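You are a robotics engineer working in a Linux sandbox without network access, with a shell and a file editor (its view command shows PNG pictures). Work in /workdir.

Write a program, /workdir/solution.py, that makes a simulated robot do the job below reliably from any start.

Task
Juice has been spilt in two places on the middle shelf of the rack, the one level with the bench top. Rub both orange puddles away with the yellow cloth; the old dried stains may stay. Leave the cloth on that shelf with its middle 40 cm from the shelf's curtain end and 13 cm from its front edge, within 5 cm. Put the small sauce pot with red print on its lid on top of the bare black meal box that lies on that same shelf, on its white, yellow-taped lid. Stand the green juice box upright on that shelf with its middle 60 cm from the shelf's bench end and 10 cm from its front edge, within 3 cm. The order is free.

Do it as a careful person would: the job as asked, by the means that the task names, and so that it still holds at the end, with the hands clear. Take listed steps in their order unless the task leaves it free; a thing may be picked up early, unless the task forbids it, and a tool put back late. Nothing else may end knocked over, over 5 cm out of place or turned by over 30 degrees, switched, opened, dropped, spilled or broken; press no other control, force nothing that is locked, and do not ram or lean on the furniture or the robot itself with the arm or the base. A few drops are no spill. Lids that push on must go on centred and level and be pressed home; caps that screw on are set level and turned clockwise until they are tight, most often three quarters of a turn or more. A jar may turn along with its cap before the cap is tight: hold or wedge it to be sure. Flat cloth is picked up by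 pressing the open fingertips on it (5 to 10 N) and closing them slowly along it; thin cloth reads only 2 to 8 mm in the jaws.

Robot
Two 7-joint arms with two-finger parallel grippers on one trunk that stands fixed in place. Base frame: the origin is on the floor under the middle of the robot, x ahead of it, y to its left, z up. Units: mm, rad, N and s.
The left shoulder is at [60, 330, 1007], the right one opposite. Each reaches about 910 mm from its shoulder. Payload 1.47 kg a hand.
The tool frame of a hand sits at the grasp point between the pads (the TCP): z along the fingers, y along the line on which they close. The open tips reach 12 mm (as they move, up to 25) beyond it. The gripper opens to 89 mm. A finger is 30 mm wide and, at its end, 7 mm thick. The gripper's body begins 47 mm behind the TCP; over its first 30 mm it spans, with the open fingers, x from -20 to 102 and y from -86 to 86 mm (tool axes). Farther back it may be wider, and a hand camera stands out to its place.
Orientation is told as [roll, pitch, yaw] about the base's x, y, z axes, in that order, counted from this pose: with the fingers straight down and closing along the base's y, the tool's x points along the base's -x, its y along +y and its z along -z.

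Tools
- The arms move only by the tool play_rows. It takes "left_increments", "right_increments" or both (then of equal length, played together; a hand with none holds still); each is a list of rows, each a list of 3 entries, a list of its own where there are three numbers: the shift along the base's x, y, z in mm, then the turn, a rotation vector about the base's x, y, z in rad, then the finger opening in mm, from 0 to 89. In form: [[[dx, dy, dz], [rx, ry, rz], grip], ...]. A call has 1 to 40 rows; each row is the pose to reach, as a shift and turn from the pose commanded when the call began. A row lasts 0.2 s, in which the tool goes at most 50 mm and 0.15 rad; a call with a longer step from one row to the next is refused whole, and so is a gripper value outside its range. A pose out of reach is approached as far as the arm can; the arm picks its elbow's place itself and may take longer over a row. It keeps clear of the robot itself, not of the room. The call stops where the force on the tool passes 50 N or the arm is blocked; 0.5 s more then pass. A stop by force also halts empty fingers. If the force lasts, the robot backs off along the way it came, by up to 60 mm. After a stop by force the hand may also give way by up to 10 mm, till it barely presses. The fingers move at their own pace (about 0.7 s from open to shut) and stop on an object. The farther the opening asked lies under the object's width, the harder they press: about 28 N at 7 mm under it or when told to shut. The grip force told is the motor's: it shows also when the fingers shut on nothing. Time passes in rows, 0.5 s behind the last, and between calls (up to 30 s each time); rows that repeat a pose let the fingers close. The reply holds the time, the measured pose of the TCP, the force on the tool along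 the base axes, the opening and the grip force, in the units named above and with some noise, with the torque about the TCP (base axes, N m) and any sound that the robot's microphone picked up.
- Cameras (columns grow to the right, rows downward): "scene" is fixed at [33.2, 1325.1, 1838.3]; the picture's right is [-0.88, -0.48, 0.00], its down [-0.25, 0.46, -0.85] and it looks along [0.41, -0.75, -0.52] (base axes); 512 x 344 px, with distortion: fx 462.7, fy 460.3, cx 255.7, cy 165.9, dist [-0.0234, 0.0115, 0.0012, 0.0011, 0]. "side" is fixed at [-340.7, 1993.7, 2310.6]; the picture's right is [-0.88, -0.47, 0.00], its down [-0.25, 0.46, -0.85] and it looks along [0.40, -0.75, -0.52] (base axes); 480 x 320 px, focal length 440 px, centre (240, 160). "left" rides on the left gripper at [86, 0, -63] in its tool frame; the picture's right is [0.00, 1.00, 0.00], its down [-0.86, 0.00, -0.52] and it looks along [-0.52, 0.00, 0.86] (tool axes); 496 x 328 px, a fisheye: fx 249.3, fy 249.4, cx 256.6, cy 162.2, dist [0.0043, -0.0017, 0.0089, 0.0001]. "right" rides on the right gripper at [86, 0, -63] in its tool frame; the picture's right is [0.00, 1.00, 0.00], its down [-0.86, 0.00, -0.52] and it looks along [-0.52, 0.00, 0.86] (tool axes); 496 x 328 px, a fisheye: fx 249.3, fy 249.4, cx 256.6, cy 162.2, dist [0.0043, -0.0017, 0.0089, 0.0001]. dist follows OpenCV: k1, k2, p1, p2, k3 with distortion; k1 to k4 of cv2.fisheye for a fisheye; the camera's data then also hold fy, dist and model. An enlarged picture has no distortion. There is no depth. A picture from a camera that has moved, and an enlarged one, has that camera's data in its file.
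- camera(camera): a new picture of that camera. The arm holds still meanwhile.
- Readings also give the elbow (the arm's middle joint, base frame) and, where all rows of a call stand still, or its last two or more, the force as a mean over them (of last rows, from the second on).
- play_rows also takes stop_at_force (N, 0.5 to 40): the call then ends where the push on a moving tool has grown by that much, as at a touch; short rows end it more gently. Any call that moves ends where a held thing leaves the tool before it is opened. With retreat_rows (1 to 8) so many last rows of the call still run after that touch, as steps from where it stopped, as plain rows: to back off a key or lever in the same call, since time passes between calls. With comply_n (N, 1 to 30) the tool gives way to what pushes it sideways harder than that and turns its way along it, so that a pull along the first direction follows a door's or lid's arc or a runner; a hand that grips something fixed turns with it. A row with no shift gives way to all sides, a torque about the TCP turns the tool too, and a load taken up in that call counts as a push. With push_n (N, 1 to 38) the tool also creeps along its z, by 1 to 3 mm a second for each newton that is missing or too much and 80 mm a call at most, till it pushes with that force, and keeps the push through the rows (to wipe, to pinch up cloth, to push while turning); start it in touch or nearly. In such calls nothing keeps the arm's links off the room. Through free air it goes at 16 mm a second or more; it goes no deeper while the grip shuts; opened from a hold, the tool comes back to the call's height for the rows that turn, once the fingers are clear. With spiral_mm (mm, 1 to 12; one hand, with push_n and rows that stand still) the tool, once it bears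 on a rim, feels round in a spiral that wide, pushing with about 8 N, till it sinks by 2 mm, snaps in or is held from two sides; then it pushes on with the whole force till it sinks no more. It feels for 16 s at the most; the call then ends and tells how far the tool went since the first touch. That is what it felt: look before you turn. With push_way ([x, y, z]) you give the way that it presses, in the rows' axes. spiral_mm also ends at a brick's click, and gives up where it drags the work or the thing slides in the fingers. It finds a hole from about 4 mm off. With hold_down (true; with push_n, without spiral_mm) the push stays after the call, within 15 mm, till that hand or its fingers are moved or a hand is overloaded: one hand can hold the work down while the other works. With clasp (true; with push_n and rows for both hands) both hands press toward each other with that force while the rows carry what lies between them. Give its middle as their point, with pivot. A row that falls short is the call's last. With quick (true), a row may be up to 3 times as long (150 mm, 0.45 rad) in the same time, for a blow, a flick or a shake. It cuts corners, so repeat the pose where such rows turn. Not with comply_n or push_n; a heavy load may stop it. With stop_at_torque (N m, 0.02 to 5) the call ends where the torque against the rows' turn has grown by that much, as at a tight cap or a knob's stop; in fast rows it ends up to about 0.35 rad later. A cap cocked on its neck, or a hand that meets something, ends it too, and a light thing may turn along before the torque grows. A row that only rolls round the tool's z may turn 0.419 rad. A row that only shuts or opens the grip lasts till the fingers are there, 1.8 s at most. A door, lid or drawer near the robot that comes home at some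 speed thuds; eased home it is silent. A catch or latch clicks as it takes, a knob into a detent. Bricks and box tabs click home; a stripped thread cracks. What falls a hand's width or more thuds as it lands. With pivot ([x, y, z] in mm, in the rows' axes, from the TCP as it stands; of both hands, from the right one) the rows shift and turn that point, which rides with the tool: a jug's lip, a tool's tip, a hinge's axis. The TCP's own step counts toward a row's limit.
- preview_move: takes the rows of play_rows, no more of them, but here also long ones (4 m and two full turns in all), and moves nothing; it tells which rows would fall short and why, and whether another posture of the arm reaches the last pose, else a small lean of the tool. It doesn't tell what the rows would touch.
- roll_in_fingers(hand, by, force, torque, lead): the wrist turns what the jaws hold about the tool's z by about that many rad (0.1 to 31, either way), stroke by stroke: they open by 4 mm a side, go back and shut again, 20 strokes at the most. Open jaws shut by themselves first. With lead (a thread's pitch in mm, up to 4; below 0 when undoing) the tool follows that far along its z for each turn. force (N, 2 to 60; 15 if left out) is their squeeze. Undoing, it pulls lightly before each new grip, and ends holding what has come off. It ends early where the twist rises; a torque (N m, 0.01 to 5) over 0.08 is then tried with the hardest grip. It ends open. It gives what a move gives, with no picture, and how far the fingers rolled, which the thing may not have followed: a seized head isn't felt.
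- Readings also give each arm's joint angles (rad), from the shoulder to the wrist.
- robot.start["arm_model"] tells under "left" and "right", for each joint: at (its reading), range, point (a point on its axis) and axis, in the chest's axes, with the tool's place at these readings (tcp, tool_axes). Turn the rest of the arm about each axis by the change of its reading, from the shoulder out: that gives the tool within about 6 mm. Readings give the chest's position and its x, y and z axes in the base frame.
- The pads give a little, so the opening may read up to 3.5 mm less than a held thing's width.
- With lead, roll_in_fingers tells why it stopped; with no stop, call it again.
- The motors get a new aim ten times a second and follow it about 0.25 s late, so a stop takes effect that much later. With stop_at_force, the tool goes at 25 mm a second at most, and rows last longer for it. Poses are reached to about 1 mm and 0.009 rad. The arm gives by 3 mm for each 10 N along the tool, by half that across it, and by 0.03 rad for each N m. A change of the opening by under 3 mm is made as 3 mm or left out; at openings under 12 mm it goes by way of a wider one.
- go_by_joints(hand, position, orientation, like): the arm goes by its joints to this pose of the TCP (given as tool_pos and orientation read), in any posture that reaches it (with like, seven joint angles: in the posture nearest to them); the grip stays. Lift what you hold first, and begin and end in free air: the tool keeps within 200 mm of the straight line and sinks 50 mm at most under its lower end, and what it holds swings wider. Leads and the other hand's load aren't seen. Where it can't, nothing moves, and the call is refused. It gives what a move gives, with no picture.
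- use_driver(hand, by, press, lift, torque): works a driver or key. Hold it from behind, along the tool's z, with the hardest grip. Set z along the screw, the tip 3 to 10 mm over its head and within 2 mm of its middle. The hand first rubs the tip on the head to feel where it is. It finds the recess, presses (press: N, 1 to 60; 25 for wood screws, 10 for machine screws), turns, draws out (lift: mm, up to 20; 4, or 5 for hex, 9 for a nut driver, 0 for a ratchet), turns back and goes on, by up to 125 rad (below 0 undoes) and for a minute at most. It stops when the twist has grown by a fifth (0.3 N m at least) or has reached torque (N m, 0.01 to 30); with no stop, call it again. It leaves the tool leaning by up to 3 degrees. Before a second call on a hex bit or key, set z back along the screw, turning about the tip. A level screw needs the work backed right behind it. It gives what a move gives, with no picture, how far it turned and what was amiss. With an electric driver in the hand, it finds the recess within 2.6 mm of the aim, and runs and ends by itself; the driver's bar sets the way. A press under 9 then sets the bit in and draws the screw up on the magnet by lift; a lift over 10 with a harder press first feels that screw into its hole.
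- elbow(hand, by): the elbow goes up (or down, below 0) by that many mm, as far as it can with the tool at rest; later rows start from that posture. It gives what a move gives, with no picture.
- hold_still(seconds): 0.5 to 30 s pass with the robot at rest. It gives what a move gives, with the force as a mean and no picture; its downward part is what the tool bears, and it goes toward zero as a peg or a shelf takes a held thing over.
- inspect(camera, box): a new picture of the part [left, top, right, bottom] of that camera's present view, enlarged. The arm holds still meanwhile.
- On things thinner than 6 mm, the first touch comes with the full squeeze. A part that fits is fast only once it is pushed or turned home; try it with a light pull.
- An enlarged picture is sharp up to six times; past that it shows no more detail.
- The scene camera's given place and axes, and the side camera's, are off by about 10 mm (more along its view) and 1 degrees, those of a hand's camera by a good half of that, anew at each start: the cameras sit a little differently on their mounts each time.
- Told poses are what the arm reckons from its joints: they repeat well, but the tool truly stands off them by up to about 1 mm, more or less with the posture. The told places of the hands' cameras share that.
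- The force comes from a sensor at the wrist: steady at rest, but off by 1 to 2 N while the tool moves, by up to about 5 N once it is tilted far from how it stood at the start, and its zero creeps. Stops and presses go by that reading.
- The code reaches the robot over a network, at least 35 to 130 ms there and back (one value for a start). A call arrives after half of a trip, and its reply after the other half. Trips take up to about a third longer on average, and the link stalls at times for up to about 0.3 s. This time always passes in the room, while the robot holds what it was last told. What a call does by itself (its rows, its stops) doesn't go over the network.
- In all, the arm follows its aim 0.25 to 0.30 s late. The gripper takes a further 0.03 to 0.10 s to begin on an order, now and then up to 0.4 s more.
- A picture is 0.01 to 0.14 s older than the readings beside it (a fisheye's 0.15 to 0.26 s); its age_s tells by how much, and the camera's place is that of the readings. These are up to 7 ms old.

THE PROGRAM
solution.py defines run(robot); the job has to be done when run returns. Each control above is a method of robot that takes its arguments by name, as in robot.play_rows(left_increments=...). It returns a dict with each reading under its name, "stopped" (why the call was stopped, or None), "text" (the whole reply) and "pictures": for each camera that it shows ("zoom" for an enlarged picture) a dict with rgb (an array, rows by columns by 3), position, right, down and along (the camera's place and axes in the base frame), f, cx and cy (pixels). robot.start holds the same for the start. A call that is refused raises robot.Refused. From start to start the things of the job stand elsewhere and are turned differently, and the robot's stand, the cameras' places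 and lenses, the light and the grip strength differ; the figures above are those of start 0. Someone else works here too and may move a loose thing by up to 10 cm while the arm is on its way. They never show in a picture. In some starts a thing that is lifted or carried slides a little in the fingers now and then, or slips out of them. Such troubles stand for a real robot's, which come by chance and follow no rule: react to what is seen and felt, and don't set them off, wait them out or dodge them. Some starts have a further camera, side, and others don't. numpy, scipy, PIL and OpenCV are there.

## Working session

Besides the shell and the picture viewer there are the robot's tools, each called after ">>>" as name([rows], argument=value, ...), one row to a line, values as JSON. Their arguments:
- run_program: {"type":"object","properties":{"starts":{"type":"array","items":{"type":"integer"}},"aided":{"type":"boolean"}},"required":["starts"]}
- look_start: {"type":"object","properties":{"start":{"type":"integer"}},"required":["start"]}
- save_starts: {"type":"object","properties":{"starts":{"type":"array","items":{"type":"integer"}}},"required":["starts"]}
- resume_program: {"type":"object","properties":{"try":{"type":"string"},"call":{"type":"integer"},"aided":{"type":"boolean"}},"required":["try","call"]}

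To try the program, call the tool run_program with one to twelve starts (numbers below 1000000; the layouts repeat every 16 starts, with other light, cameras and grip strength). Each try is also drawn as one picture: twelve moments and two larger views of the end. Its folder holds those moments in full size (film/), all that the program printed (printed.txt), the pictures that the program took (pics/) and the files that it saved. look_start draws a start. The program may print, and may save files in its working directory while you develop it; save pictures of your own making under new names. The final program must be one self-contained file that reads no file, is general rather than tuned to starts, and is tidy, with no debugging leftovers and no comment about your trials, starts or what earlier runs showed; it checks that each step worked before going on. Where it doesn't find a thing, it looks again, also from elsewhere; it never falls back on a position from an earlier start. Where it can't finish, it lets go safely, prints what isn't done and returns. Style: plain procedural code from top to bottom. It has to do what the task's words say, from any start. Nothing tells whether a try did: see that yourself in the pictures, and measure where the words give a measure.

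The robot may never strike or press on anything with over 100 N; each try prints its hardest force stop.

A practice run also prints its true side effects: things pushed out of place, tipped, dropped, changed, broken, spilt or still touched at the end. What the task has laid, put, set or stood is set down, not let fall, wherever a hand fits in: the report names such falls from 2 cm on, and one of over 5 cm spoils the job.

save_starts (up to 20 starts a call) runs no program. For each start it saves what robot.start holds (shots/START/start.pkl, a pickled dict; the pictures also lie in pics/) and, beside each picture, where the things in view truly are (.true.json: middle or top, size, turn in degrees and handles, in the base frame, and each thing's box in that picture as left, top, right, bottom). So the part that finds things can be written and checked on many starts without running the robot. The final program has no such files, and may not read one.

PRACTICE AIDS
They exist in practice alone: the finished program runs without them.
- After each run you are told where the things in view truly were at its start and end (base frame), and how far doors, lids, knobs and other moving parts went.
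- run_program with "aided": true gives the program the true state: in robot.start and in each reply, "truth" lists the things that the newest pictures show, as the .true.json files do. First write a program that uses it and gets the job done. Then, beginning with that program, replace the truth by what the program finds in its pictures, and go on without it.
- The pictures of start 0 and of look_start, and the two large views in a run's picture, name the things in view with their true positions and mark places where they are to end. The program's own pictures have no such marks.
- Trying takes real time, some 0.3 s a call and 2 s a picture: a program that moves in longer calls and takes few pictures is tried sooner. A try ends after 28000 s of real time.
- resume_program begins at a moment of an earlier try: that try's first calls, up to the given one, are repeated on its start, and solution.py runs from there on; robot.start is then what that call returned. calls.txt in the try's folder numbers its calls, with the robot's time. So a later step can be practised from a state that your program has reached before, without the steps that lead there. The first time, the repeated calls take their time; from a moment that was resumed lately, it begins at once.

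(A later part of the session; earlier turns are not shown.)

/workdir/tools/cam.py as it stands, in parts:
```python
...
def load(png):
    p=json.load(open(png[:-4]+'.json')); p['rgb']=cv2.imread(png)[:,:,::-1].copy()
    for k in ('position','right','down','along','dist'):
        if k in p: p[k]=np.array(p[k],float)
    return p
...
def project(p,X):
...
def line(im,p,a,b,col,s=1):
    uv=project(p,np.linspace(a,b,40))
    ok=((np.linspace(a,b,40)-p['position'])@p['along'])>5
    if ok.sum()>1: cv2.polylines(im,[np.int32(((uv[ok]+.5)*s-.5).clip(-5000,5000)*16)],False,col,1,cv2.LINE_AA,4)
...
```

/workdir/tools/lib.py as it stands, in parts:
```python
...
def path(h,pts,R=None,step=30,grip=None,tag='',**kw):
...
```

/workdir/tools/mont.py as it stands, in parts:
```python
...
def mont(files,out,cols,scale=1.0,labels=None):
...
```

>>> run_program(starts=[20,21,22,23,24,25,26,27,28,29,30,31], aided=true)

```text
start 20: the program ran to its end; ended at 19 s after 15 calls; force stops 0; side effects: none; picture: runs/007_start20/film.png
truly, at the start (base frame, mm): cleaning cloth middle [620.0, 199.0, 921.0], its own corners [[541.0, 267.0, 912.0], [538.0, 253.0, 918.0], [530.0, 254.0, 923.0], [550.0, 267.0, 930.0]], 29% lying open; middle rack shelf top [709.0, 0.0, 909.0], turned -90.0 degrees; chilli sauce pot middle [863.0, -102.0, 925.0], turned -128.0 degrees; taped box of rice middle [656.0, -267.0, 934.0], turned -20.0 degrees; juice box middle [700.0, -140.0, 968.0], turned -90.0 degrees; order slip middle [529.0, 178.0, 1456.0], its own corners [[500.0, 186.0, 1334.0], [500.0, 124.0, 1339.0], [576.0, 164.0, 1577.0], [575.0, 223.0, 1572.0]], 37% lying open; order slip middle [549.0, -106.0, 1479.0], its own corners [[504.0, -61.0, 1351.0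], [496.0, -123.0, 1358.0], [591.0, -144.0, 1605.0], [598.0, -88.0, 1593.0]], 44% lying open; bag of order one middle [595.0, -208.0, 1481.0]; lid middle [700.0, -140.0, 1025.0], turned -90.0 degrees; bag of order two middle [585.0, 102.0, 1474.0]; bag of order three middle [574.0, 409.0, 1476.0]; order slip middle [520.0, 512.0, 1421.0], its own corners [[497.0, 549.0, 1272.0], [496.0, 490.0, 1259.0], [566.0, 480.0, 1578.0], [567.0, 546.0, 1577.0]], 27% lying open
truly, at the end (base frame, mm): cleaning cloth middle [620.0, 199.0, 921.0], its own corners [[541.0, 267.0, 912.0], [538.0, 253.0, 918.0], [530.0, 254.0, 923.0], [550.0, 267.0, 930.0]], 29% lying open; middle rack shelf top [709.0, 0.0, 909.0], turned -90.0 degrees; chilli sauce pot middle [863.0, -102.0, 925.0], turned -128.0 degrees; taped box of rice middle [656.0, -267.0, 934.0], turned -20.0 degrees; juice box middle [700.0, -140.0, 968.0], turned -90.0 degrees; lid middle [700.0, -140.0, 1025.0], turned -90.0 degrees; order slip middle [529.0, 178.0, 1456.0], its own corners [[500.0, 186.0, 1334.0], [500.0, 124.0, 1339.0], [576.0, 164.0, 1577.0], [575.0, 223.0, 1572.0]], 37% lying open; bag of order seven middle [792.0, -460.0, 1052.0]; bag of order three middle [574.0, 409.0, 1476.0]; bag of order two middle [585.0, 102.0, 1474.0]; order slip middle [520.0, 512.0, 1421.0], its own corners [[497.0, 549.0, 1272.0], [496.0, 490.0, 1259.0], [566.0, 480.0, 1578.0], [567.0, 546.0, 1577.0]], 27% lying open; order label middle [763.0, -502.0, 1106.0], its own corners [[740.0, -464.0, 1069.0], [757.0, -540.0, 1069.0], [781.0, -540.0, 1144.0], [778.0, -462.0, 1144.0]], 59% lying open; bag of order one middle [595.0, -208.0, 1481.0]; order slip middle [549.0, -106.0, 1479.0], its own corners [[504.0, -61.0, 1351.0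], [496.0, -123.0, 1358.0], [591.0, -144.0, 1605.0], [598.0, -88.0, 1593.0]], 44% lying open

start 21: the program ran to its end; ended at 20 s after 15 calls; force stops 0; side effects: none; picture: runs/007_start21/film.png
truly, at the start (base frame, mm): cleaning cloth middle [670.0, 449.0, 921.0], its own corners [[591.0, 517.0, 912.0], [588.0, 503.0, 918.0], [581.0, 504.0, 923.0], [600.0, 517.0, 930.0]], 29% lying open; middle rack shelf top [759.0, 250.0, 909.0], turned -90.0 degrees; chilli sauce pot middle [727.0, -150.0, 925.0], turned -96.0 degrees; taped box of rice middle [608.0, -148.0, 934.0], turned 75.0 degrees; juice box middle [750.0, 110.0, 968.0], turned -90.0 degrees; bag of order one middle [645.0, 42.0, 1481.0]; order slip middle [599.0, 144.0, 1479.0], its own corners [[554.0, 189.0, 1351.0], [546.0, 127.0, 1358.0], [641.0, 106.0, 1605.0], [648.0, 162.0, 1593.0]], 44% lying open; lid middle [750.0, 110.0, 1025.0], turned -90.0 degrees; order slip middle [579.0, 428.0, 1456.0], its own corners [[550.0, 436.0, 1334.0], [550.0, 374.0, 1339.0], [626.0, 414.0, 1577.0], [625.0, 473.0, 1572.0]], 37% lying open; bag of order two middle [635.0, 352.0, 1474.0]
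truly, at the end (base frame, mm): cleaning cloth middle [670.0, 449.0, 921.0], its own corners [[591.0, 517.0, 912.0], [588.0, 503.0, 918.0], [581.0, 504.0, 923.0], [600.0, 517.0, 930.0]], 29% lying open; middle rack shelf top [759.0, 250.0, 909.0], turned -90.0 degrees; chilli sauce pot middle [727.0, -150.0, 925.0], turned -96.0 degrees; taped box of rice middle [608.0, -148.0, 934.0], turned 75.0 degrees; juice box middle [750.0, 110.0, 968.0], turned -90.0 degrees; lid middle [750.0, 110.0, 1025.0], turned -90.0 degrees; order slip middle [579.0, 428.0, 1456.0], its own corners [[550.0, 436.0, 1334.0], [550.0, 374.0, 1339.0], [626.0, 414.0, 1577.0], [625.0, 473.0, 1572.0]], 37% lying open; bag of order seven middle [842.0, -210.0, 1052.0]; bag of order three middle [624.0, 659.0, 1476.0]; bag of order two middle [635.0, 352.0, 1474.0]; order slip middle [570.0, 762.0, 1421.0], its own corners [[547.0, 799.0, 1272.0], [547.0, 740.0, 1259.0], [616.0, 730.0, 1578.0], [617.0, 796.0, 1577.0]], 27% lying open; order label middle [813.0, -252.0, 1106.0], its own corners [[790.0, -214.0, 1069.0], [807.0, -290.0, 1069.0], [831.0, -290.0, 1144.0], [828.0, -212.0, 1144.0]], 59% lying open; bag of order one middle [645.0, 42.0, 1481.0]; order slip middle [599.0, 144.0, 1479.0], its own corners [[554.0, 189.0, 1351.0], [546.0, 127.0, 1358.0], [641.0, 106.0, 1605.0], [648.0, 162.0, 1593.0]], 44% lying open
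truly, parts that move: spray bottle trigger turns from 0 (shut) to 20 (open) degrees: -0 at the start, -0 to -0 on the way, -0 at the end

start 22: the program ran to its end; ended at 21 s after 15 calls; force stops 0; side effects: none; picture: runs/007_start22/film.png
truly, at the start (base frame, mm): cleaning cloth middle [620.0, 499.0, 921.0], its own corners [[541.0, 567.0, 912.0], [538.0, 553.0, 918.0], [531.0, 554.0, 923.0], [550.0, 567.0, 930.0]], 29% lying open; middle rack shelf top [709.0, 300.0, 909.0], turned -90.0 degrees; chilli sauce pot middle [753.0, 26.0, 925.0], turned -145.0 degrees; taped box of rice middle [558.0, 157.0, 934.0], turned 91.0 degrees; juice box middle [700.0, 160.0, 968.0], turned -90.0 degrees; order slip middle [529.0, 478.0, 1456.0], its own corners [[500.0, 486.0, 1334.0], [500.0, 424.0, 1339.0], [576.0, 464.0, 1577.0], [575.0, 523.0, 1572.0]], 37% lying open; bag of order two middle [585.0, 402.0, 1474.0]; order slip middle [549.0, 194.0, 1479.0], its own corners [[504.0, 239.0, 1351.0], [496.0, 177.0, 1358.0], [591.0, 156.0, 1605.0], [598.0, 212.0, 1593.0]], 44% lying open; bag of order three middle [574.0, 709.0, 1476.0]; bag of order one middle [595.0, 92.0, 1481.0]; order slip middle [520.0, 812.0, 1421.0], its own corners [[497.0, 849.0, 1272.0], [497.0, 790.0, 1259.0], [566.0, 780.0, 1578.0], [567.0, 846.0, 1577.0]], 27% lying open; lid middle [700.0, 160.0, 1025.0], turned -90.0 degrees
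truly, at the end (base frame, mm): cleaning cloth middle [620.0, 499.0, 921.0], its own corners [[541.0, 567.0, 912.0], [538.0, 553.0, 918.0], [531.0, 554.0, 923.0], [550.0, 567.0, 930.0]], 29% lying open; middle rack shelf top [709.0, 300.0, 909.0], turned -90.0 degrees; chilli sauce pot middle [753.0, 26.0, 925.0], turned -145.0 degrees; taped box of rice middle [558.0, 157.0, 934.0], turned 91.0 degrees; juice box middle [700.0, 160.0, 968.0], turned -90.0 degrees; lid middle [700.0, 160.0, 1025.0], turned -90.0 degrees; order slip middle [529.0, 478.0, 1456.0], its own corners [[500.0, 486.0, 1334.0], [500.0, 424.0, 1339.0], [576.0, 464.0, 1577.0], [575.0, 523.0, 1572.0]], 37% lying open; bag of order seven middle [792.0, -160.0, 1052.0]; bag of order three middle [574.0, 709.0, 1476.0]; bag of order two middle [585.0, 402.0, 1474.0]; order slip middle [520.0, 812.0, 1421.0], its own corners [[497.0, 849.0, 1272.0], [497.0, 790.0, 1259.0], [566.0, 780.0, 1578.0], [567.0, 846.0, 1577.0]], 27% lying open; bag of order one middle [595.0, 92.0, 1481.0]; order slip middle [549.0, 194.0, 1479.0], its own corners [[504.0, 239.0, 1351.0], [496.0, 177.0, 1358.0], [591.0, 156.0, 1605.0], [598.0, 212.0, 1593.0]], 44% lying open
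truly, parts that move: spray bottle trigger turns from 0 (shut) to 20 (open) degrees: -0 at the start, -0 to -0 on the way, -0 at the end

start 23: the program ran to its end; ended at 20 s after 15 calls; force stops 0; side effects: none; picture: runs/007_start23/film.png
truly, at the start (base frame, mm): cleaning cloth middle [720.0, 499.0, 921.0], its own corners [[641.0, 567.0, 912.0], [638.0, 553.0, 918.0], [631.0, 554.0, 923.0], [650.0, 567.0, 930.0]], 29% lying open; middle rack shelf top [809.0, 300.0, 909.0], turned -90.0 degrees; chilli sauce pot middle [704.0, -129.0, 925.0], turned -12.0 degrees; taped box of rice middle [680.0, 40.0, 934.0], turned -90.0 degrees; juice box middle [800.0, 160.0, 968.0], turned -90.0 degrees; bag of order one middle [695.0, 92.0, 1481.0]; order slip middle [649.0, 194.0, 1479.0], its own corners [[604.0, 239.0, 1351.0], [596.0, 177.0, 1358.0], [691.0, 156.0, 1605.0], [698.0, 212.0, 1593.0]], 44% lying open
truly, at the end (base frame, mm): cleaning cloth middle [720.0, 499.0, 921.0], its own corners [[641.0, 567.0, 912.0], [638.0, 553.0, 918.0], [631.0, 554.0, 923.0], [650.0, 567.0, 930.0]], 29% lying open; middle rack shelf top [809.0, 300.0, 909.0], turned -90.0 degrees; chilli sauce pot middle [704.0, -129.0, 925.0], turned -12.0 degrees; taped box of rice middle [680.0, 40.0, 934.0], turned -90.0 degrees; juice box middle [800.0, 160.0, 968.0], turned -90.0 degrees; lid middle [800.0, 160.0, 1025.0], turned -90.0 degrees; order slip middle [629.0, 478.0, 1456.0], its own corners [[600.0, 486.0, 1334.0], [600.0, 424.0, 1339.0], [676.0, 464.0, 1577.0], [675.0, 523.0, 1572.0]], 37% lying open; bag of order seven middle [892.0, -160.0, 1052.0]; bag of order three middle [674.0, 709.0, 1476.0]; bag of order two middle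 [685.0, 402.0, 1474.0]; order label middle [863.0, -202.0, 1106.0], its own corners [[841.0, -164.0, 1069.0], [857.0, -240.0, 1069.0], [881.0, -240.0, 1144.0], [878.0, -162.0, 1144.0]], 59% lying open; order slip middle [620.0, 812.0, 1421.0], its own corners [[597.0, 849.0, 1272.0], [597.0, 790.0, 1259.0], [666.0, 780.0, 1578.0], [667.0, 846.0, 1577.0]], 27% lying open; bag of order one middle [695.0, 92.0, 1481.0]; order slip middle [649.0, 194.0, 1479.0], its own corners [[604.0, 239.0, 1351.0], [596.0, 177.0, 1358.0], [691.0, 156.0, 1605.0], [698.0, 212.0, 1593.0]], 44% lying open

start 24: the program ran to its end; ended at 21 s after 15 calls; force stops 0; side effects: none; picture: runs/007_start24/film.png
truly, at the start (base frame, mm): cleaning cloth middle [620.0, 299.0, 921.0], its own corners [[541.0, 367.0, 912.0], [538.0, 353.0, 918.0], [530.0, 354.0, 923.0], [550.0, 367.0, 930.0]], 29% lying open; middle rack shelf top [709.0, 100.0, 909.0], turned -90.0 degrees; chilli sauce pot middle [735.0, -202.0, 925.0], turned -4.0 degrees; taped box of rice middle [585.0, -225.0, 934.0], turned 177.0 degrees; juice box middle [700.0, -40.0, 968.0], turned -90.0 degrees; order slip middle [529.0, 278.0, 1456.0], its own corners [[500.0, 286.0, 1334.0], [500.0, 224.0, 1339.0], [576.0, 264.0, 1577.0], [575.0, 323.0, 1572.0]], 37% lying open; bag of order one middle [595.0, -108.0, 1481.0]; order slip middle [549.0, -6.0, 1479.0], its own corners [[504.0, 39.0, 1351.0], [496.0, -23.0, 1358.0], [591.0, -44.0, 1605.0], [598.0, 12.0, 1593.0]], 44% lying open; bag of order two middle [585.0, 202.0, 1474.0]; lid middle [700.0, -40.0, 1025.0], turned -90.0 degrees
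truly, at the end (base frame, mm): cleaning cloth middle [620.0, 299.0, 921.0], its own corners [[541.0, 367.0, 912.0], [538.0, 353.0, 918.0], [530.0, 354.0, 923.0], [550.0, 367.0, 930.0]], 29% lying open; middle rack shelf top [709.0, 100.0, 909.0], turned -90.0 degrees; chilli sauce pot middle [735.0, -202.0, 925.0], turned -4.0 degrees; taped box of rice middle [585.0, -225.0, 934.0], turned 177.0 degrees; juice box middle [700.0, -40.0, 968.0], turned -90.0 degrees; lid middle [700.0, -40.0, 1025.0], turned -90.0 degrees; order slip middle [529.0, 278.0, 1456.0], its own corners [[500.0, 286.0, 1334.0], [500.0, 224.0, 1339.0], [576.0, 264.0, 1577.0], [575.0, 323.0, 1572.0]], 37% lying open; bag of order seven middle [792.0, -360.0, 1052.0]; bag of order three middle [574.0, 509.0, 1476.0]; bag of order two middle [585.0, 202.0, 1474.0]; order slip middle [520.0, 612.0, 1421.0], its own corners [[497.0, 649.0, 1272.0], [496.0, 590.0, 1259.0], [566.0, 580.0, 1578.0], [567.0, 646.0, 1577.0]], 27% lying open; bag of order one middle [595.0, -108.0, 1481.0]; order slip middle [549.0, -6.0, 1479.0], its own corners [[504.0, 39.0, 1351.0], [496.0, -23.0, 1358.0], [591.0, -44.0, 1605.0], [598.0, 12.0, 1593.0]], 44% lying open

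start 25: the program ran to its end; ended at 20 s after 15 calls; force stops 0; side effects: none; picture: runs/007_start25/film.png
truly, at the start (base frame, mm): cleaning cloth middle [720.0, 400.0, 921.0], its own corners [[641.0, 467.0, 912.0], [638.0, 453.0, 918.0], [630.0, 454.0, 923.0], [650.0, 468.0, 930.0]], 29% lying open; middle rack shelf top [809.0, 200.0, 909.0], turned -90.0 degrees; chilli sauce pot middle [923.0, 135.0, 925.0], turned 5.0 degrees; taped box of rice middle [705.0, -126.0, 934.0], turned 95.0 degrees; juice box middle [800.0, 60.0, 968.0], turned -90.0 degrees; order slip middle [629.0, 379.0, 1456.0], its own corners [[600.0, 386.0, 1334.0], [600.0, 324.0, 1339.0], [676.0, 364.0, 1577.0], [675.0, 423.0, 1572.0]], 37% lying open; order slip middle [649.0, 94.0, 1479.0], its own corners [[604.0, 139.0, 1351.0], [596.0, 77.0, 1358.0], [691.0, 56.0, 1605.0], [698.0, 112.0, 1593.0]], 44% lying open; bag of order one middle [695.0, -7.0, 1481.0]
truly, at the end (base frame, mm): cleaning cloth middle [720.0, 400.0, 921.0], its own corners [[641.0, 467.0, 912.0], [638.0, 453.0, 918.0], [630.0, 454.0, 923.0], [650.0, 468.0, 930.0]], 29% lying open; middle rack shelf top [809.0, 200.0, 909.0], turned -90.0 degrees; chilli sauce pot middle [923.0, 135.0, 925.0], turned 5.0 degrees; taped box of rice middle [705.0, -126.0, 934.0], turned 95.0 degrees; juice box middle [800.0, 60.0, 968.0], turned -90.0 degrees; lid middle [800.0, 60.0, 1025.0], turned -90.0 degrees; order slip middle [629.0, 379.0, 1456.0], its own corners [[600.0, 386.0, 1334.0], [600.0, 324.0, 1339.0], [676.0, 364.0, 1577.0], [675.0, 423.0, 1572.0]], 37% lying open; bag of order seven middle [892.0, -260.0, 1052.0]; bag of order three middle [674.0, 609.0, 1476.0]; bag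 of order two middle [685.0, 302.0, 1474.0]; order label middle [863.0, -301.0, 1106.0], its own corners [[841.0, -264.0, 1069.0], [857.0, -340.0, 1069.0], [881.0, -340.0, 1144.0], [878.0, -262.0, 1144.0]], 59% lying open; order slip middle [620.0, 712.0, 1421.0], its own corners [[597.0, 750.0, 1272.0], [596.0, 690.0, 1259.0], [666.0, 681.0, 1578.0], [667.0, 746.0, 1577.0]], 27% lying open; bag of order one middle [695.0, -7.0, 1481.0]; order slip middle [649.0, 94.0, 1479.0], its own corners [[604.0, 139.0, 1351.0], [596.0, 77.0, 1358.0], [691.0, 56.0, 1605.0], [698.0, 112.0, 1593.0]], 44% lying open

start 26: the program ran to its end; ended at 19 s after 15 calls; force stops 0; side effects: none; picture: runs/007_start26/film.png
truly, at the start (base frame, mm): cleaning cloth middle [620.0, 400.0, 921.0], its own corners [[541.0, 467.0, 912.0], [538.0, 453.0, 918.0], [530.0, 454.0, 923.0], [550.0, 468.0, 930.0]], 29% lying open; middle rack shelf top [709.0, 200.0, 909.0], turned -90.0 degrees; chilli sauce pot middle [840.0, -85.0, 925.0], turned -119.0 degrees; taped box of rice middle [608.0, -181.0, 934.0], turned 68.0 degrees; juice box middle [700.0, 60.0, 968.0], turned -90.0 degrees; order slip middle [529.0, 379.0, 1456.0], its own corners [[500.0, 386.0, 1334.0], [500.0, 324.0, 1339.0], [576.0, 364.0, 1577.0], [575.0, 423.0, 1572.0]], 37% lying open; lid middle [700.0, 60.0, 1025.0], turned -90.0 degrees; bag of order two middle [585.0, 302.0, 1474.0]; order slip middle [549.0, 94.0, 1479.0], its own corners [[504.0, 139.0, 1351.0], [496.0, 77.0, 1358.0], [591.0, 56.0, 1605.0], [598.0, 112.0, 1593.0]], 44% lying open; bag of order one middle [595.0, -7.0, 1481.0]; order label middle [763.0, -301.0, 1106.0], its own corners [[741.0, -264.0, 1069.0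], [757.0, -340.0, 1069.0], [781.0, -340.0, 1144.0], [778.0, -262.0, 1144.0]], 59% lying open
truly, at the end (base frame, mm): cleaning cloth middle [620.0, 400.0, 921.0], its own corners [[541.0, 467.0, 912.0], [538.0, 453.0, 918.0], [530.0, 454.0, 923.0], [550.0, 468.0, 930.0]], 29% lying open; middle rack shelf top [709.0, 200.0, 909.0], turned -90.0 degrees; chilli sauce pot middle [840.0, -85.0, 925.0], turned -119.0 degrees; taped box of rice middle [608.0, -181.0, 934.0], turned 68.0 degrees; juice box middle [700.0, 60.0, 968.0], turned -90.0 degrees; lid middle [700.0, 60.0, 1025.0], turned -90.0 degrees; order slip middle [529.0, 379.0, 1456.0], its own corners [[500.0, 386.0, 1334.0], [500.0, 324.0, 1339.0], [576.0, 364.0, 1577.0], [575.0, 423.0, 1572.0]], 37% lying open; bag of order seven middle [792.0, -260.0, 1052.0]; bag of order three middle [574.0, 609.0, 1476.0]; bag of order two middle [585.0, 302.0, 1474.0]; order label middle [763.0, -301.0, 1106.0], its own corners [[741.0, -264.0, 1069.0], [757.0, -340.0, 1069.0], [781.0, -340.0, 1144.0], [778.0, -262.0, 1144.0]], 59% lying open; order slip middle [520.0, 712.0, 1421.0], its own corners [[497.0, 750.0, 1272.0], [496.0, 690.0, 1259.0], [566.0, 681.0, 1578.0], [567.0, 746.0, 1577.0]], 27% lying open; bag of order one middle [595.0, -7.0, 1481.0]; order slip middle [549.0, 94.0, 1479.0], its own corners [[504.0, 139.0, 1351.0], [496.0, 77.0, 1358.0], [591.0, 56.0, 1605.0], [598.0, 112.0, 1593.0]], 44% lying open

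start 27: the program ran to its end; ended at 19 s after 15 calls; force stops 0; side effects: none; picture: runs/007_start27/film.png
truly, at the start (base frame, mm): cleaning cloth middle [670.0, 349.0, 921.0], its own corners [[591.0, 417.0, 912.0], [588.0, 403.0, 918.0], [580.0, 404.0, 923.0], [600.0, 417.0, 930.0]], 29% lying open; middle rack shelf top [759.0, 150.0, 909.0], turned -90.0 degrees; chilli sauce pot middle [848.0, -145.0, 925.0], turned 46.0 degrees; taped box of rice middle [644.0, -243.0, 934.0], turned -117.0 degrees; juice box middle [750.0, 10.0, 968.0], turned -90.0 degrees; order slip middle [579.0, 328.0, 1456.0], its own corners [[550.0, 336.0, 1334.0], [550.0, 274.0, 1339.0], [626.0, 314.0, 1577.0], [625.0, 373.0, 1572.0]], 37% lying open; bag of order two middle [635.0, 252.0, 1474.0]; bag of order one middle [645.0, -58.0, 1481.0]; order slip middle [599.0, 44.0, 1479.0], its own corners [[554.0, 89.0, 1351.0], [546.0, 27.0, 1358.0], [641.0, 6.0, 1605.0], [648.0, 62.0, 1593.0]], 44% lying open; lid middle [750.0, 10.0, 1025.0], turned -90.0 degrees
truly, at the end (base frame, mm): cleaning cloth middle [670.0, 349.0, 921.0], its own corners [[591.0, 417.0, 912.0], [588.0, 403.0, 918.0], [580.0, 404.0, 923.0], [600.0, 417.0, 930.0]], 29% lying open; middle rack shelf top [759.0, 150.0, 909.0], turned -90.0 degrees; chilli sauce pot middle [848.0, -145.0, 925.0], turned 46.0 degrees; taped box of rice middle [644.0, -243.0, 934.0], turned -117.0 degrees; juice box middle [750.0, 10.0, 968.0], turned -90.0 degrees; lid middle [750.0, 10.0, 1025.0], turned -90.0 degrees; order slip middle [579.0, 328.0, 1456.0], its own corners [[550.0, 336.0, 1334.0], [550.0, 274.0, 1339.0], [626.0, 314.0, 1577.0], [625.0, 373.0, 1572.0]], 37% lying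 open; bag of order seven middle [842.0, -310.0, 1052.0]; bag of order three middle [624.0, 559.0, 1476.0]; bag of order two middle [635.0, 252.0, 1474.0]; order label middle [813.0, -352.0, 1106.0], its own corners [[790.0, -314.0, 1069.0], [807.0, -390.0, 1069.0], [831.0, -390.0, 1144.0], [828.0, -312.0, 1144.0]], 59% lying open; order slip middle [570.0, 662.0, 1421.0], its own corners [[547.0, 699.0, 1272.0], [547.0, 640.0, 1259.0], [616.0, 630.0, 1578.0], [617.0, 696.0, 1577.0]], 27% lying open; bag of order one middle [645.0, -58.0, 1481.0]; order slip middle [599.0, 44.0, 1479.0], its own corners [[554.0, 89.0, 1351.0], [546.0, 27.0, 1358.0], [641.0, 6.0, 1605.0], [648.0, 62.0, 1593.0]], 44% lying open

start 28: the program ran to its end; ended at 20 s after 15 calls; force stops 0; side effects: none; picture: runs/007_start28/film.png
truly, at the start (base frame, mm): cleaning cloth middle [720.0, 399.0, 921.0], its own corners [[641.0, 467.0, 912.0], [638.0, 453.0, 918.0], [631.0, 454.0, 923.0], [650.0, 467.0, 930.0]], 29% lying open; middle rack shelf top [809.0, 200.0, 909.0], turned -90.0 degrees; chilli sauce pot middle [639.0, -231.0, 925.0], turned -81.0 degrees; taped box of rice middle [667.0, -57.0, 934.0], turned -175.0 degrees; juice box middle [800.0, 60.0, 968.0], turned -90.0 degrees; order slip middle [629.0, 378.0, 1456.0], its own corners [[600.0, 386.0, 1334.0], [600.0, 324.0, 1339.0], [676.0, 364.0, 1577.0], [675.0, 423.0, 1572.0]], 37% lying open; bag of order one middle [695.0, -8.0, 1481.0]; order slip middle [649.0, 94.0, 1479.0], its own corners [[604.0, 139.0, 1351.0], [596.0, 77.0, 1358.0], [691.0, 56.0, 1605.0], [698.0, 112.0, 1593.0]], 44% lying open; bag of order two middle [685.0, 302.0, 1474.0]
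truly, at the end (base frame, mm): cleaning cloth middle [720.0, 399.0, 921.0], its own corners [[641.0, 467.0, 912.0], [638.0, 453.0, 918.0], [631.0, 454.0, 923.0], [650.0, 467.0, 930.0]], 29% lying open; middle rack shelf top [809.0, 200.0, 909.0], turned -90.0 degrees; chilli sauce pot middle [639.0, -231.0, 925.0], turned -81.0 degrees; taped box of rice middle [667.0, -57.0, 934.0], turned -175.0 degrees; juice box middle [800.0, 60.0, 968.0], turned -90.0 degrees; lid middle [800.0, 60.0, 1025.0], turned -90.0 degrees; order slip middle [629.0, 378.0, 1456.0], its own corners [[600.0, 386.0, 1334.0], [600.0, 324.0, 1339.0], [676.0, 364.0, 1577.0], [675.0, 423.0, 1572.0]], 37% lying open; bag of order seven middle [892.0, -260.0, 1052.0]; bag of order three middle [674.0, 609.0, 1476.0]; bag of order two middle [685.0, 302.0, 1474.0]; order slip middle [620.0, 712.0, 1421.0], its own corners [[597.0, 749.0, 1272.0], [597.0, 690.0, 1259.0], [666.0, 680.0, 1578.0], [667.0, 746.0, 1577.0]], 27% lying open; bag of order one middle [695.0, -8.0, 1481.0]; order slip middle [649.0, 94.0, 1479.0], its own corners [[604.0, 139.0, 1351.0], [596.0, 77.0, 1358.0], [691.0, 56.0, 1605.0], [698.0, 112.0, 1593.0]], 44% lying open

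start 29: the program ran to its end; ended at 22 s after 15 calls; force stops 0; side effects: none; picture: runs/007_start29/film.png
truly, at the start (base frame, mm): cleaning cloth middle [620.0, 599.0, 921.0], its own corners [[541.0, 667.0, 912.0], [538.0, 653.0, 918.0], [531.0, 654.0, 923.0], [550.0, 667.0, 930.0]], 29% lying open; middle rack shelf top [709.0, 400.0, 909.0], turned -90.0 degrees; chilli sauce pot middle [546.0, 271.0, 925.0], turned 34.0 degrees; taped box of rice middle [615.0, 1.0, 934.0], turned 179.0 degrees; juice box middle [700.0, 260.0, 968.0], turned -90.0 degrees; order slip middle [529.0, 578.0, 1456.0], its own corners [[500.0, 586.0, 1334.0], [500.0, 524.0, 1339.0], [576.0, 564.0, 1577.0], [575.0, 623.0, 1572.0]], 37% lying open; bag of order two middle [585.0, 502.0, 1474.0]; order slip middle [549.0, 294.0, 1479.0], its own corners [[504.0, 339.0, 1351.0], [496.0, 277.0, 1358.0], [591.0, 256.0, 1605.0], [599.0, 312.0, 1593.0]], 44% lying open; lid middle [700.0, 260.0, 1025.0], turned -90.0 degrees
truly, at the end (base frame, mm): cleaning cloth middle [620.0, 599.0, 921.0], its own corners [[541.0, 667.0, 912.0], [538.0, 653.0, 918.0], [531.0, 654.0, 923.0], [550.0, 667.0, 930.0]], 29% lying open; middle rack shelf top [709.0, 400.0, 909.0], turned -90.0 degrees; chilli sauce pot middle [546.0, 271.0, 925.0], turned 34.0 degrees; taped box of rice middle [615.0, 1.0, 934.0], turned 179.0 degrees; juice box middle [700.0, 260.0, 968.0], turned -90.0 degrees; lid middle [700.0, 260.0, 1025.0], turned -90.0 degrees; order slip middle [529.0, 578.0, 1456.0], its own corners [[500.0, 586.0, 1334.0], [500.0, 524.0, 1339.0], [576.0, 564.0, 1577.0], [575.0, 623.0, 1572.0]], 37% lying open; bag of order seven middle [792.0, -60.0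, 1052.0]; bag of order three middle [574.0, 809.0, 1476.0]; bag of order two middle [585.0, 502.0, 1474.0]; order label middle [763.0, -102.0, 1106.0], its own corners [[741.0, -64.0, 1069.0], [757.0, -140.0, 1069.0], [781.0, -140.0, 1144.0], [778.0, -62.0, 1144.0]], 59% lying open; order slip middle [520.0, 912.0, 1421.0], its own corners [[497.0, 949.0, 1272.0], [497.0, 890.0, 1259.0], [566.0, 880.0, 1578.0], [567.0, 946.0, 1577.0]], 27% lying open; bag of order one middle [595.0, 192.0, 1481.0]; order slip middle [549.0, 294.0, 1479.0], its own corners [[504.0, 339.0, 1351.0], [496.0, 277.0, 1358.0], [591.0, 256.0, 1605.0], [599.0, 312.0, 1593.0]], 44% lying open
truly, parts that move: spray bottle trigger turns from 0 (shut) to 20 (open) degrees: -0 at the start, -0 to -0 on the way, -0 at the end

start 30: the program ran to its end; ended at 20 s after 15 calls; force stops 0; side effects: none; picture: runs/007_start30/film.png
truly, at the start (base frame, mm): cleaning cloth middle [720.0, 399.0, 921.0], its own corners [[641.0, 467.0, 912.0], [638.0, 453.0, 918.0], [631.0, 454.0, 923.0], [650.0, 467.0, 930.0]], 29% lying open; middle rack shelf top [809.0, 200.0, 909.0], turned -90.0 degrees; chilli sauce pot middle [670.0, 113.0, 925.0], turned 30.0 degrees; taped box of rice middle [679.0, -220.0, 934.0], turned -172.0 degrees; juice box middle [800.0, 60.0, 968.0], turned -90.0 degrees; order slip middle [629.0, 378.0, 1456.0], its own corners [[600.0, 386.0, 1334.0], [600.0, 324.0, 1339.0], [676.0, 364.0, 1577.0], [675.0, 423.0, 1572.0]], 37% lying open
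truly, at the end (base frame, mm): cleaning cloth middle [720.0, 399.0, 921.0], its own corners [[641.0, 467.0, 912.0], [638.0, 453.0, 918.0], [631.0, 454.0, 923.0], [650.0, 467.0, 930.0]], 29% lying open; middle rack shelf top [809.0, 200.0, 909.0], turned -90.0 degrees; chilli sauce pot middle [670.0, 113.0, 925.0], turned 30.0 degrees; taped box of rice middle [679.0, -220.0, 934.0], turned -172.0 degrees; juice box middle [800.0, 60.0, 968.0], turned -90.0 degrees; lid middle [800.0, 60.0, 1025.0], turned -90.0 degrees; order slip middle [629.0, 378.0, 1456.0], its own corners [[600.0, 386.0, 1334.0], [600.0, 324.0, 1339.0], [676.0, 364.0, 1577.0], [675.0, 423.0, 1572.0]], 37% lying open; bag of order seven middle [892.0, -260.0, 1052.0]; bag of order three middle [674.0, 609.0, 1476.0]; bag of order two middle [685.0, 302.0, 1474.0]; order slip middle [620.0, 712.0, 1421.0], its own corners [[597.0, 749.0, 1272.0], [597.0, 690.0, 1259.0], [666.0, 680.0, 1578.0], [667.0, 746.0, 1577.0]], 27% lying open; bag of order one middle [695.0, -8.0, 1481.0]; order slip middle [649.0, 94.0, 1479.0], its own corners [[604.0, 139.0, 1351.0], [596.0, 77.0, 1358.0], [691.0, 56.0, 1605.0], [698.0, 112.0, 1593.0]], 44% lying open

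start 31: the program ran to its end; ended at 21 s after 15 calls; force stops 0; side effects: none; picture: runs/007_start31/film.png
truly, at the start (base frame, mm): cleaning cloth middle [720.0, 499.0, 921.0], its own corners [[641.0, 567.0, 912.0], [638.0, 553.0, 918.0], [631.0, 554.0, 923.0], [650.0, 567.0, 930.0]], 29% lying open; middle rack shelf top [809.0, 300.0, 909.0], turned -90.0 degrees; chilli sauce pot middle [655.0, -137.0, 925.0], turned -175.0 degrees; taped box of rice middle [721.0, 5.0, 934.0], turned 154.0 degrees; juice box middle [800.0, 160.0, 968.0], turned -90.0 degrees; order slip middle [629.0, 478.0, 1456.0], its own corners [[600.0, 486.0, 1334.0], [600.0, 424.0, 1339.0], [676.0, 464.0, 1577.0], [675.0, 523.0, 1572.0]], 37% lying open
truly, at the end (base frame, mm): cleaning cloth middle [720.0, 499.0, 921.0], its own corners [[641.0, 567.0, 912.0], [638.0, 553.0, 918.0], [631.0, 554.0, 923.0], [650.0, 567.0, 930.0]], 29% lying open; middle rack shelf top [809.0, 300.0, 909.0], turned -90.0 degrees; chilli sauce pot middle [655.0, -137.0, 925.0], turned -175.0 degrees; taped box of rice middle [721.0, 5.0, 934.0], turned 154.0 degrees; juice box middle [800.0, 160.0, 968.0], turned -90.0 degrees; lid middle [800.0, 160.0, 1025.0], turned -90.0 degrees; order slip middle [629.0, 478.0, 1456.0], its own corners [[600.0, 486.0, 1334.0], [600.0, 424.0, 1339.0], [676.0, 464.0, 1577.0], [675.0, 523.0, 1572.0]], 37% lying open; bag of order seven middle [892.0, -160.0, 1052.0]; bag of order three middle [674.0, 709.0, 1476.0]; bag of order two middle [685.0, 402.0, 1474.0]; order slip middle [620.0, 812.0, 1421.0], its own corners [[597.0, 849.0, 1272.0], [597.0, 790.0, 1259.0], [666.0, 780.0, 1578.0], [667.0, 846.0, 1577.0]], 27% lying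 open; order label middle [863.0, -202.0, 1106.0], its own corners [[841.0, -164.0, 1069.0], [857.0, -240.0, 1069.0], [881.0, -240.0, 1144.0], [878.0, -162.0, 1144.0]], 59% lying open; bag of order one middle [695.0, 92.0, 1481.0]; order slip middle [649.0, 194.0, 1479.0], its own corners [[604.0, 239.0, 1351.0], [596.0, 177.0, 1358.0], [691.0, 156.0, 1605.0], [698.0, 212.0, 1593.0]], 44% lying open
```

```bash
cd /workdir; ls runs; cat > tools/data.py <<'E'
import pickle,glob,numpy as np
def sets():
    out=[]
    for d in sorted(glob.glob('/workdir/runs/00[67]_start*'),key=lambda s:int(s.split('start')[1])):
        m,O,T,views=pickle.load(open(d+'/log.pkl','rb'))
        out.append((int(d.split('start')[1]),m,O,T,views))
    return out
E
python3 - <<'E'
import sys; sys.path.insert(0,'tools')
from cam import *; from mont import mont; from data import sets
D=sets()
ims=[];lab=[]
for s,m,O,T,V in D[5:6]+D[10:11]:
    for tag,h,r,p in V[2:]:
        if tag in('cloth',): continue
        ims.append(cv2.convertScaleAbs(p['rgb'][:,:,::-1],alpha=90/p['rgb'].mean())); lab.append(f'{s} {tag} {h}')
mont(ims,'v/a.png',3,1.0,lab)
E
```

```text
002_start0
003_start0
004_start9
005_start9
006_start16
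006_start17
006_start18
006_start19
007_start20
007_start21
007_start22
007_start23
007_start24
007_start25
007_start26
007_start27
007_start28
007_start29
007_start30
007_start31
```

View /workdir/v/a.png

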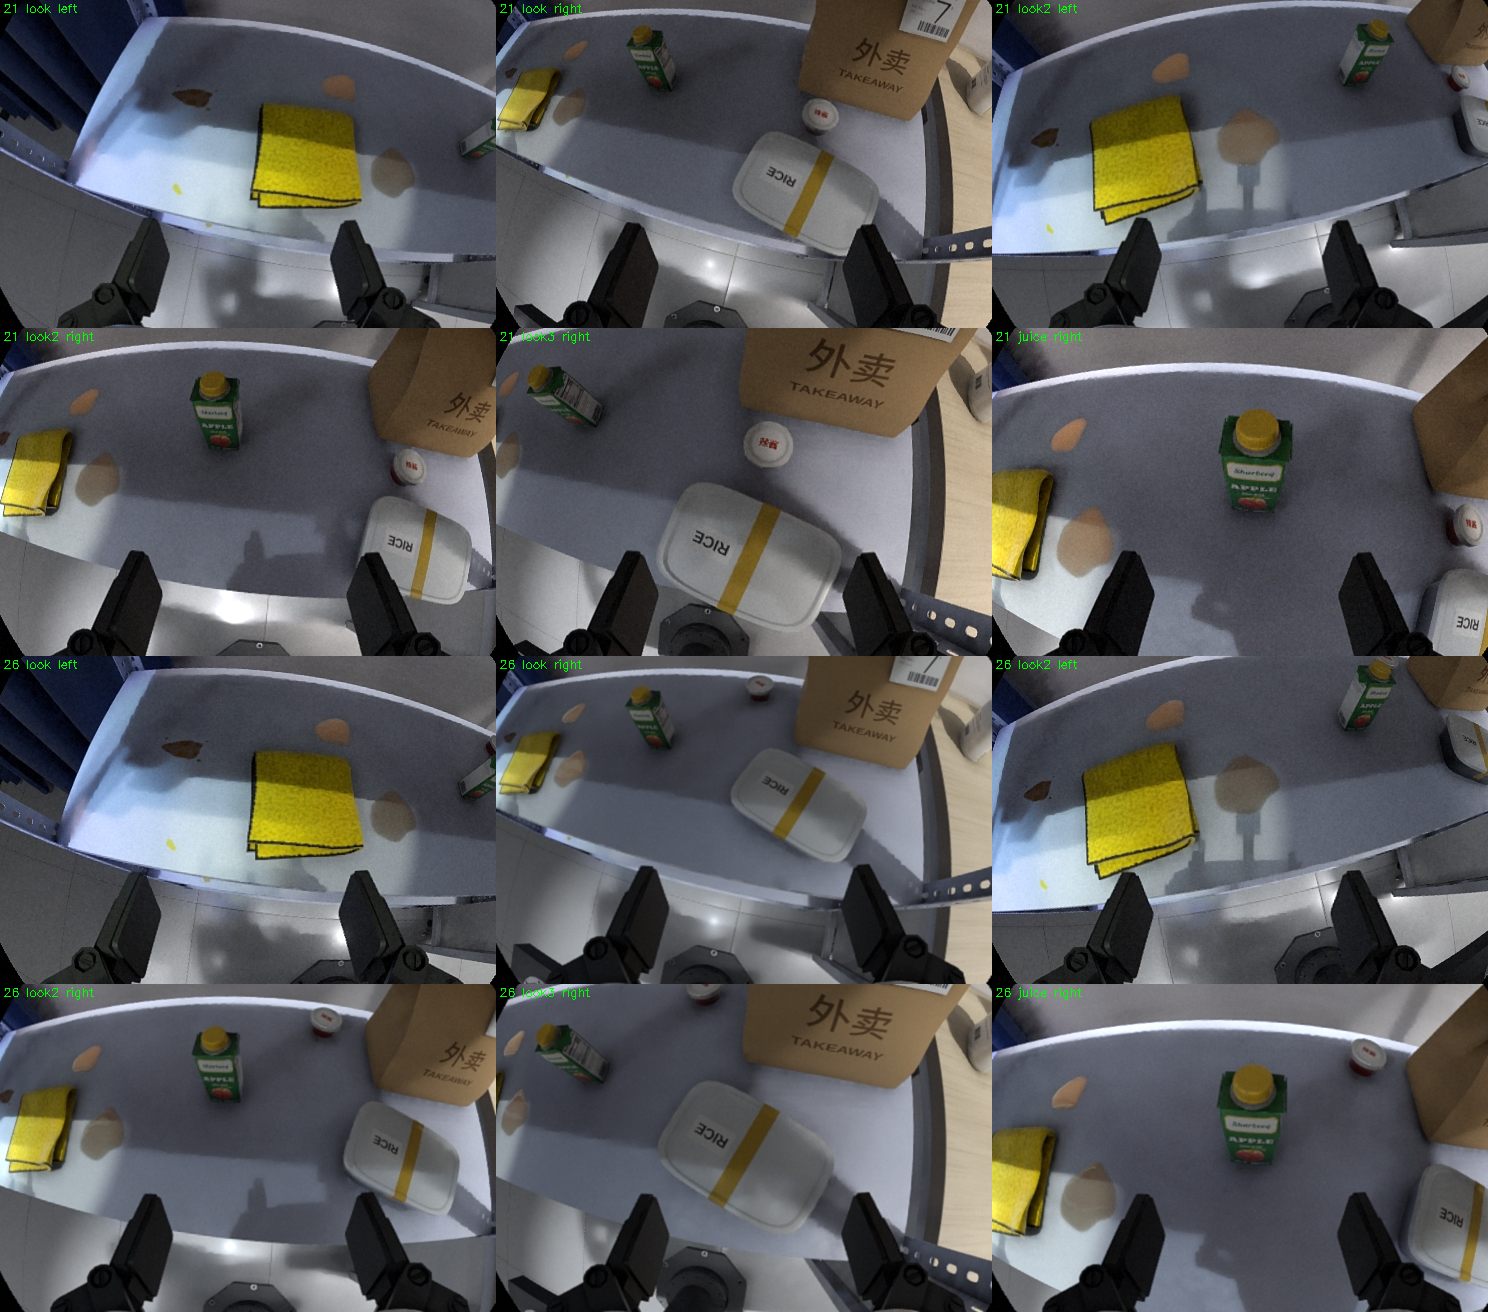

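```bash
cd /workdir; python3 - <<'E'
import sys; sys.path.insert(0,'tools')
from cam import *; from mont import mont; from data import sets
D=sets()
def avg(Xf,tags):
    acc=0;n=0
    for s,m,O,T,V in D:
        for tag,h,r,p in V:
            if tag not in tags: continue
            uv=project(p,Xf+O).astype(np.float32)
            a=cv2.remap(p['rgb'].astype(np.float32)/p['rgb'].mean(),uv[...,0],uv[...,1],cv2.INTER_LINEAR)
            w=(a.mean(2)>0.3)[...,None]*1.0
            acc=acc+a*w; n=n+w
    return np.uint8((acc/(n+1e-3)*90).clip(0,255))[:,:,::-1].copy()
s=1.5
vs=np.arange(1260,-60,-s); zs=np.arange(100,-930,-s)
A=avg(np.stack(np.broadcast_arrays(0.,vs[None,:],zs[:,None]),-1),('start',))
for z in range(-900,100,50):
    c=int((100-z)/s); cv2.line(A,(430,c),(450,c),(0,255,0),1); cv2.putText(A,str(z),(452,c+4),0,.35,(0,0,255))
for v in (0,40,1160,1200):
    c=int((1260-v)/s)
    for y in range(0,690,60): cv2.line(A,(c,y),(c,y+8),(0,255,0),1)
us=np.arange(480,-60,-s)
B=avg(np.stack(np.broadcast_arrays(us[:,None],vs[None,:],0.),-1),('start',))
C=avg(np.stack(np.broadcast_arrays(us[:,None],vs[None,:],0.),-1),('look','look2'))
for I in (B,C):
  for v in (0,1200):
    c=int((1260-v)/s)
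    for y in range(0,690,40): cv2.line(I,(c,y),(c,y+8),(0,255,0),1)
  for u in (0,420):
    c=int((480-u)/s)
    for x in range(0,900,60): cv2.line(I,(x,c),(x+8,c),(0,255,0),1)
mont([A,np.vstack([B,C])],'v/a.png',2)
E
```

```text
(no output)
```

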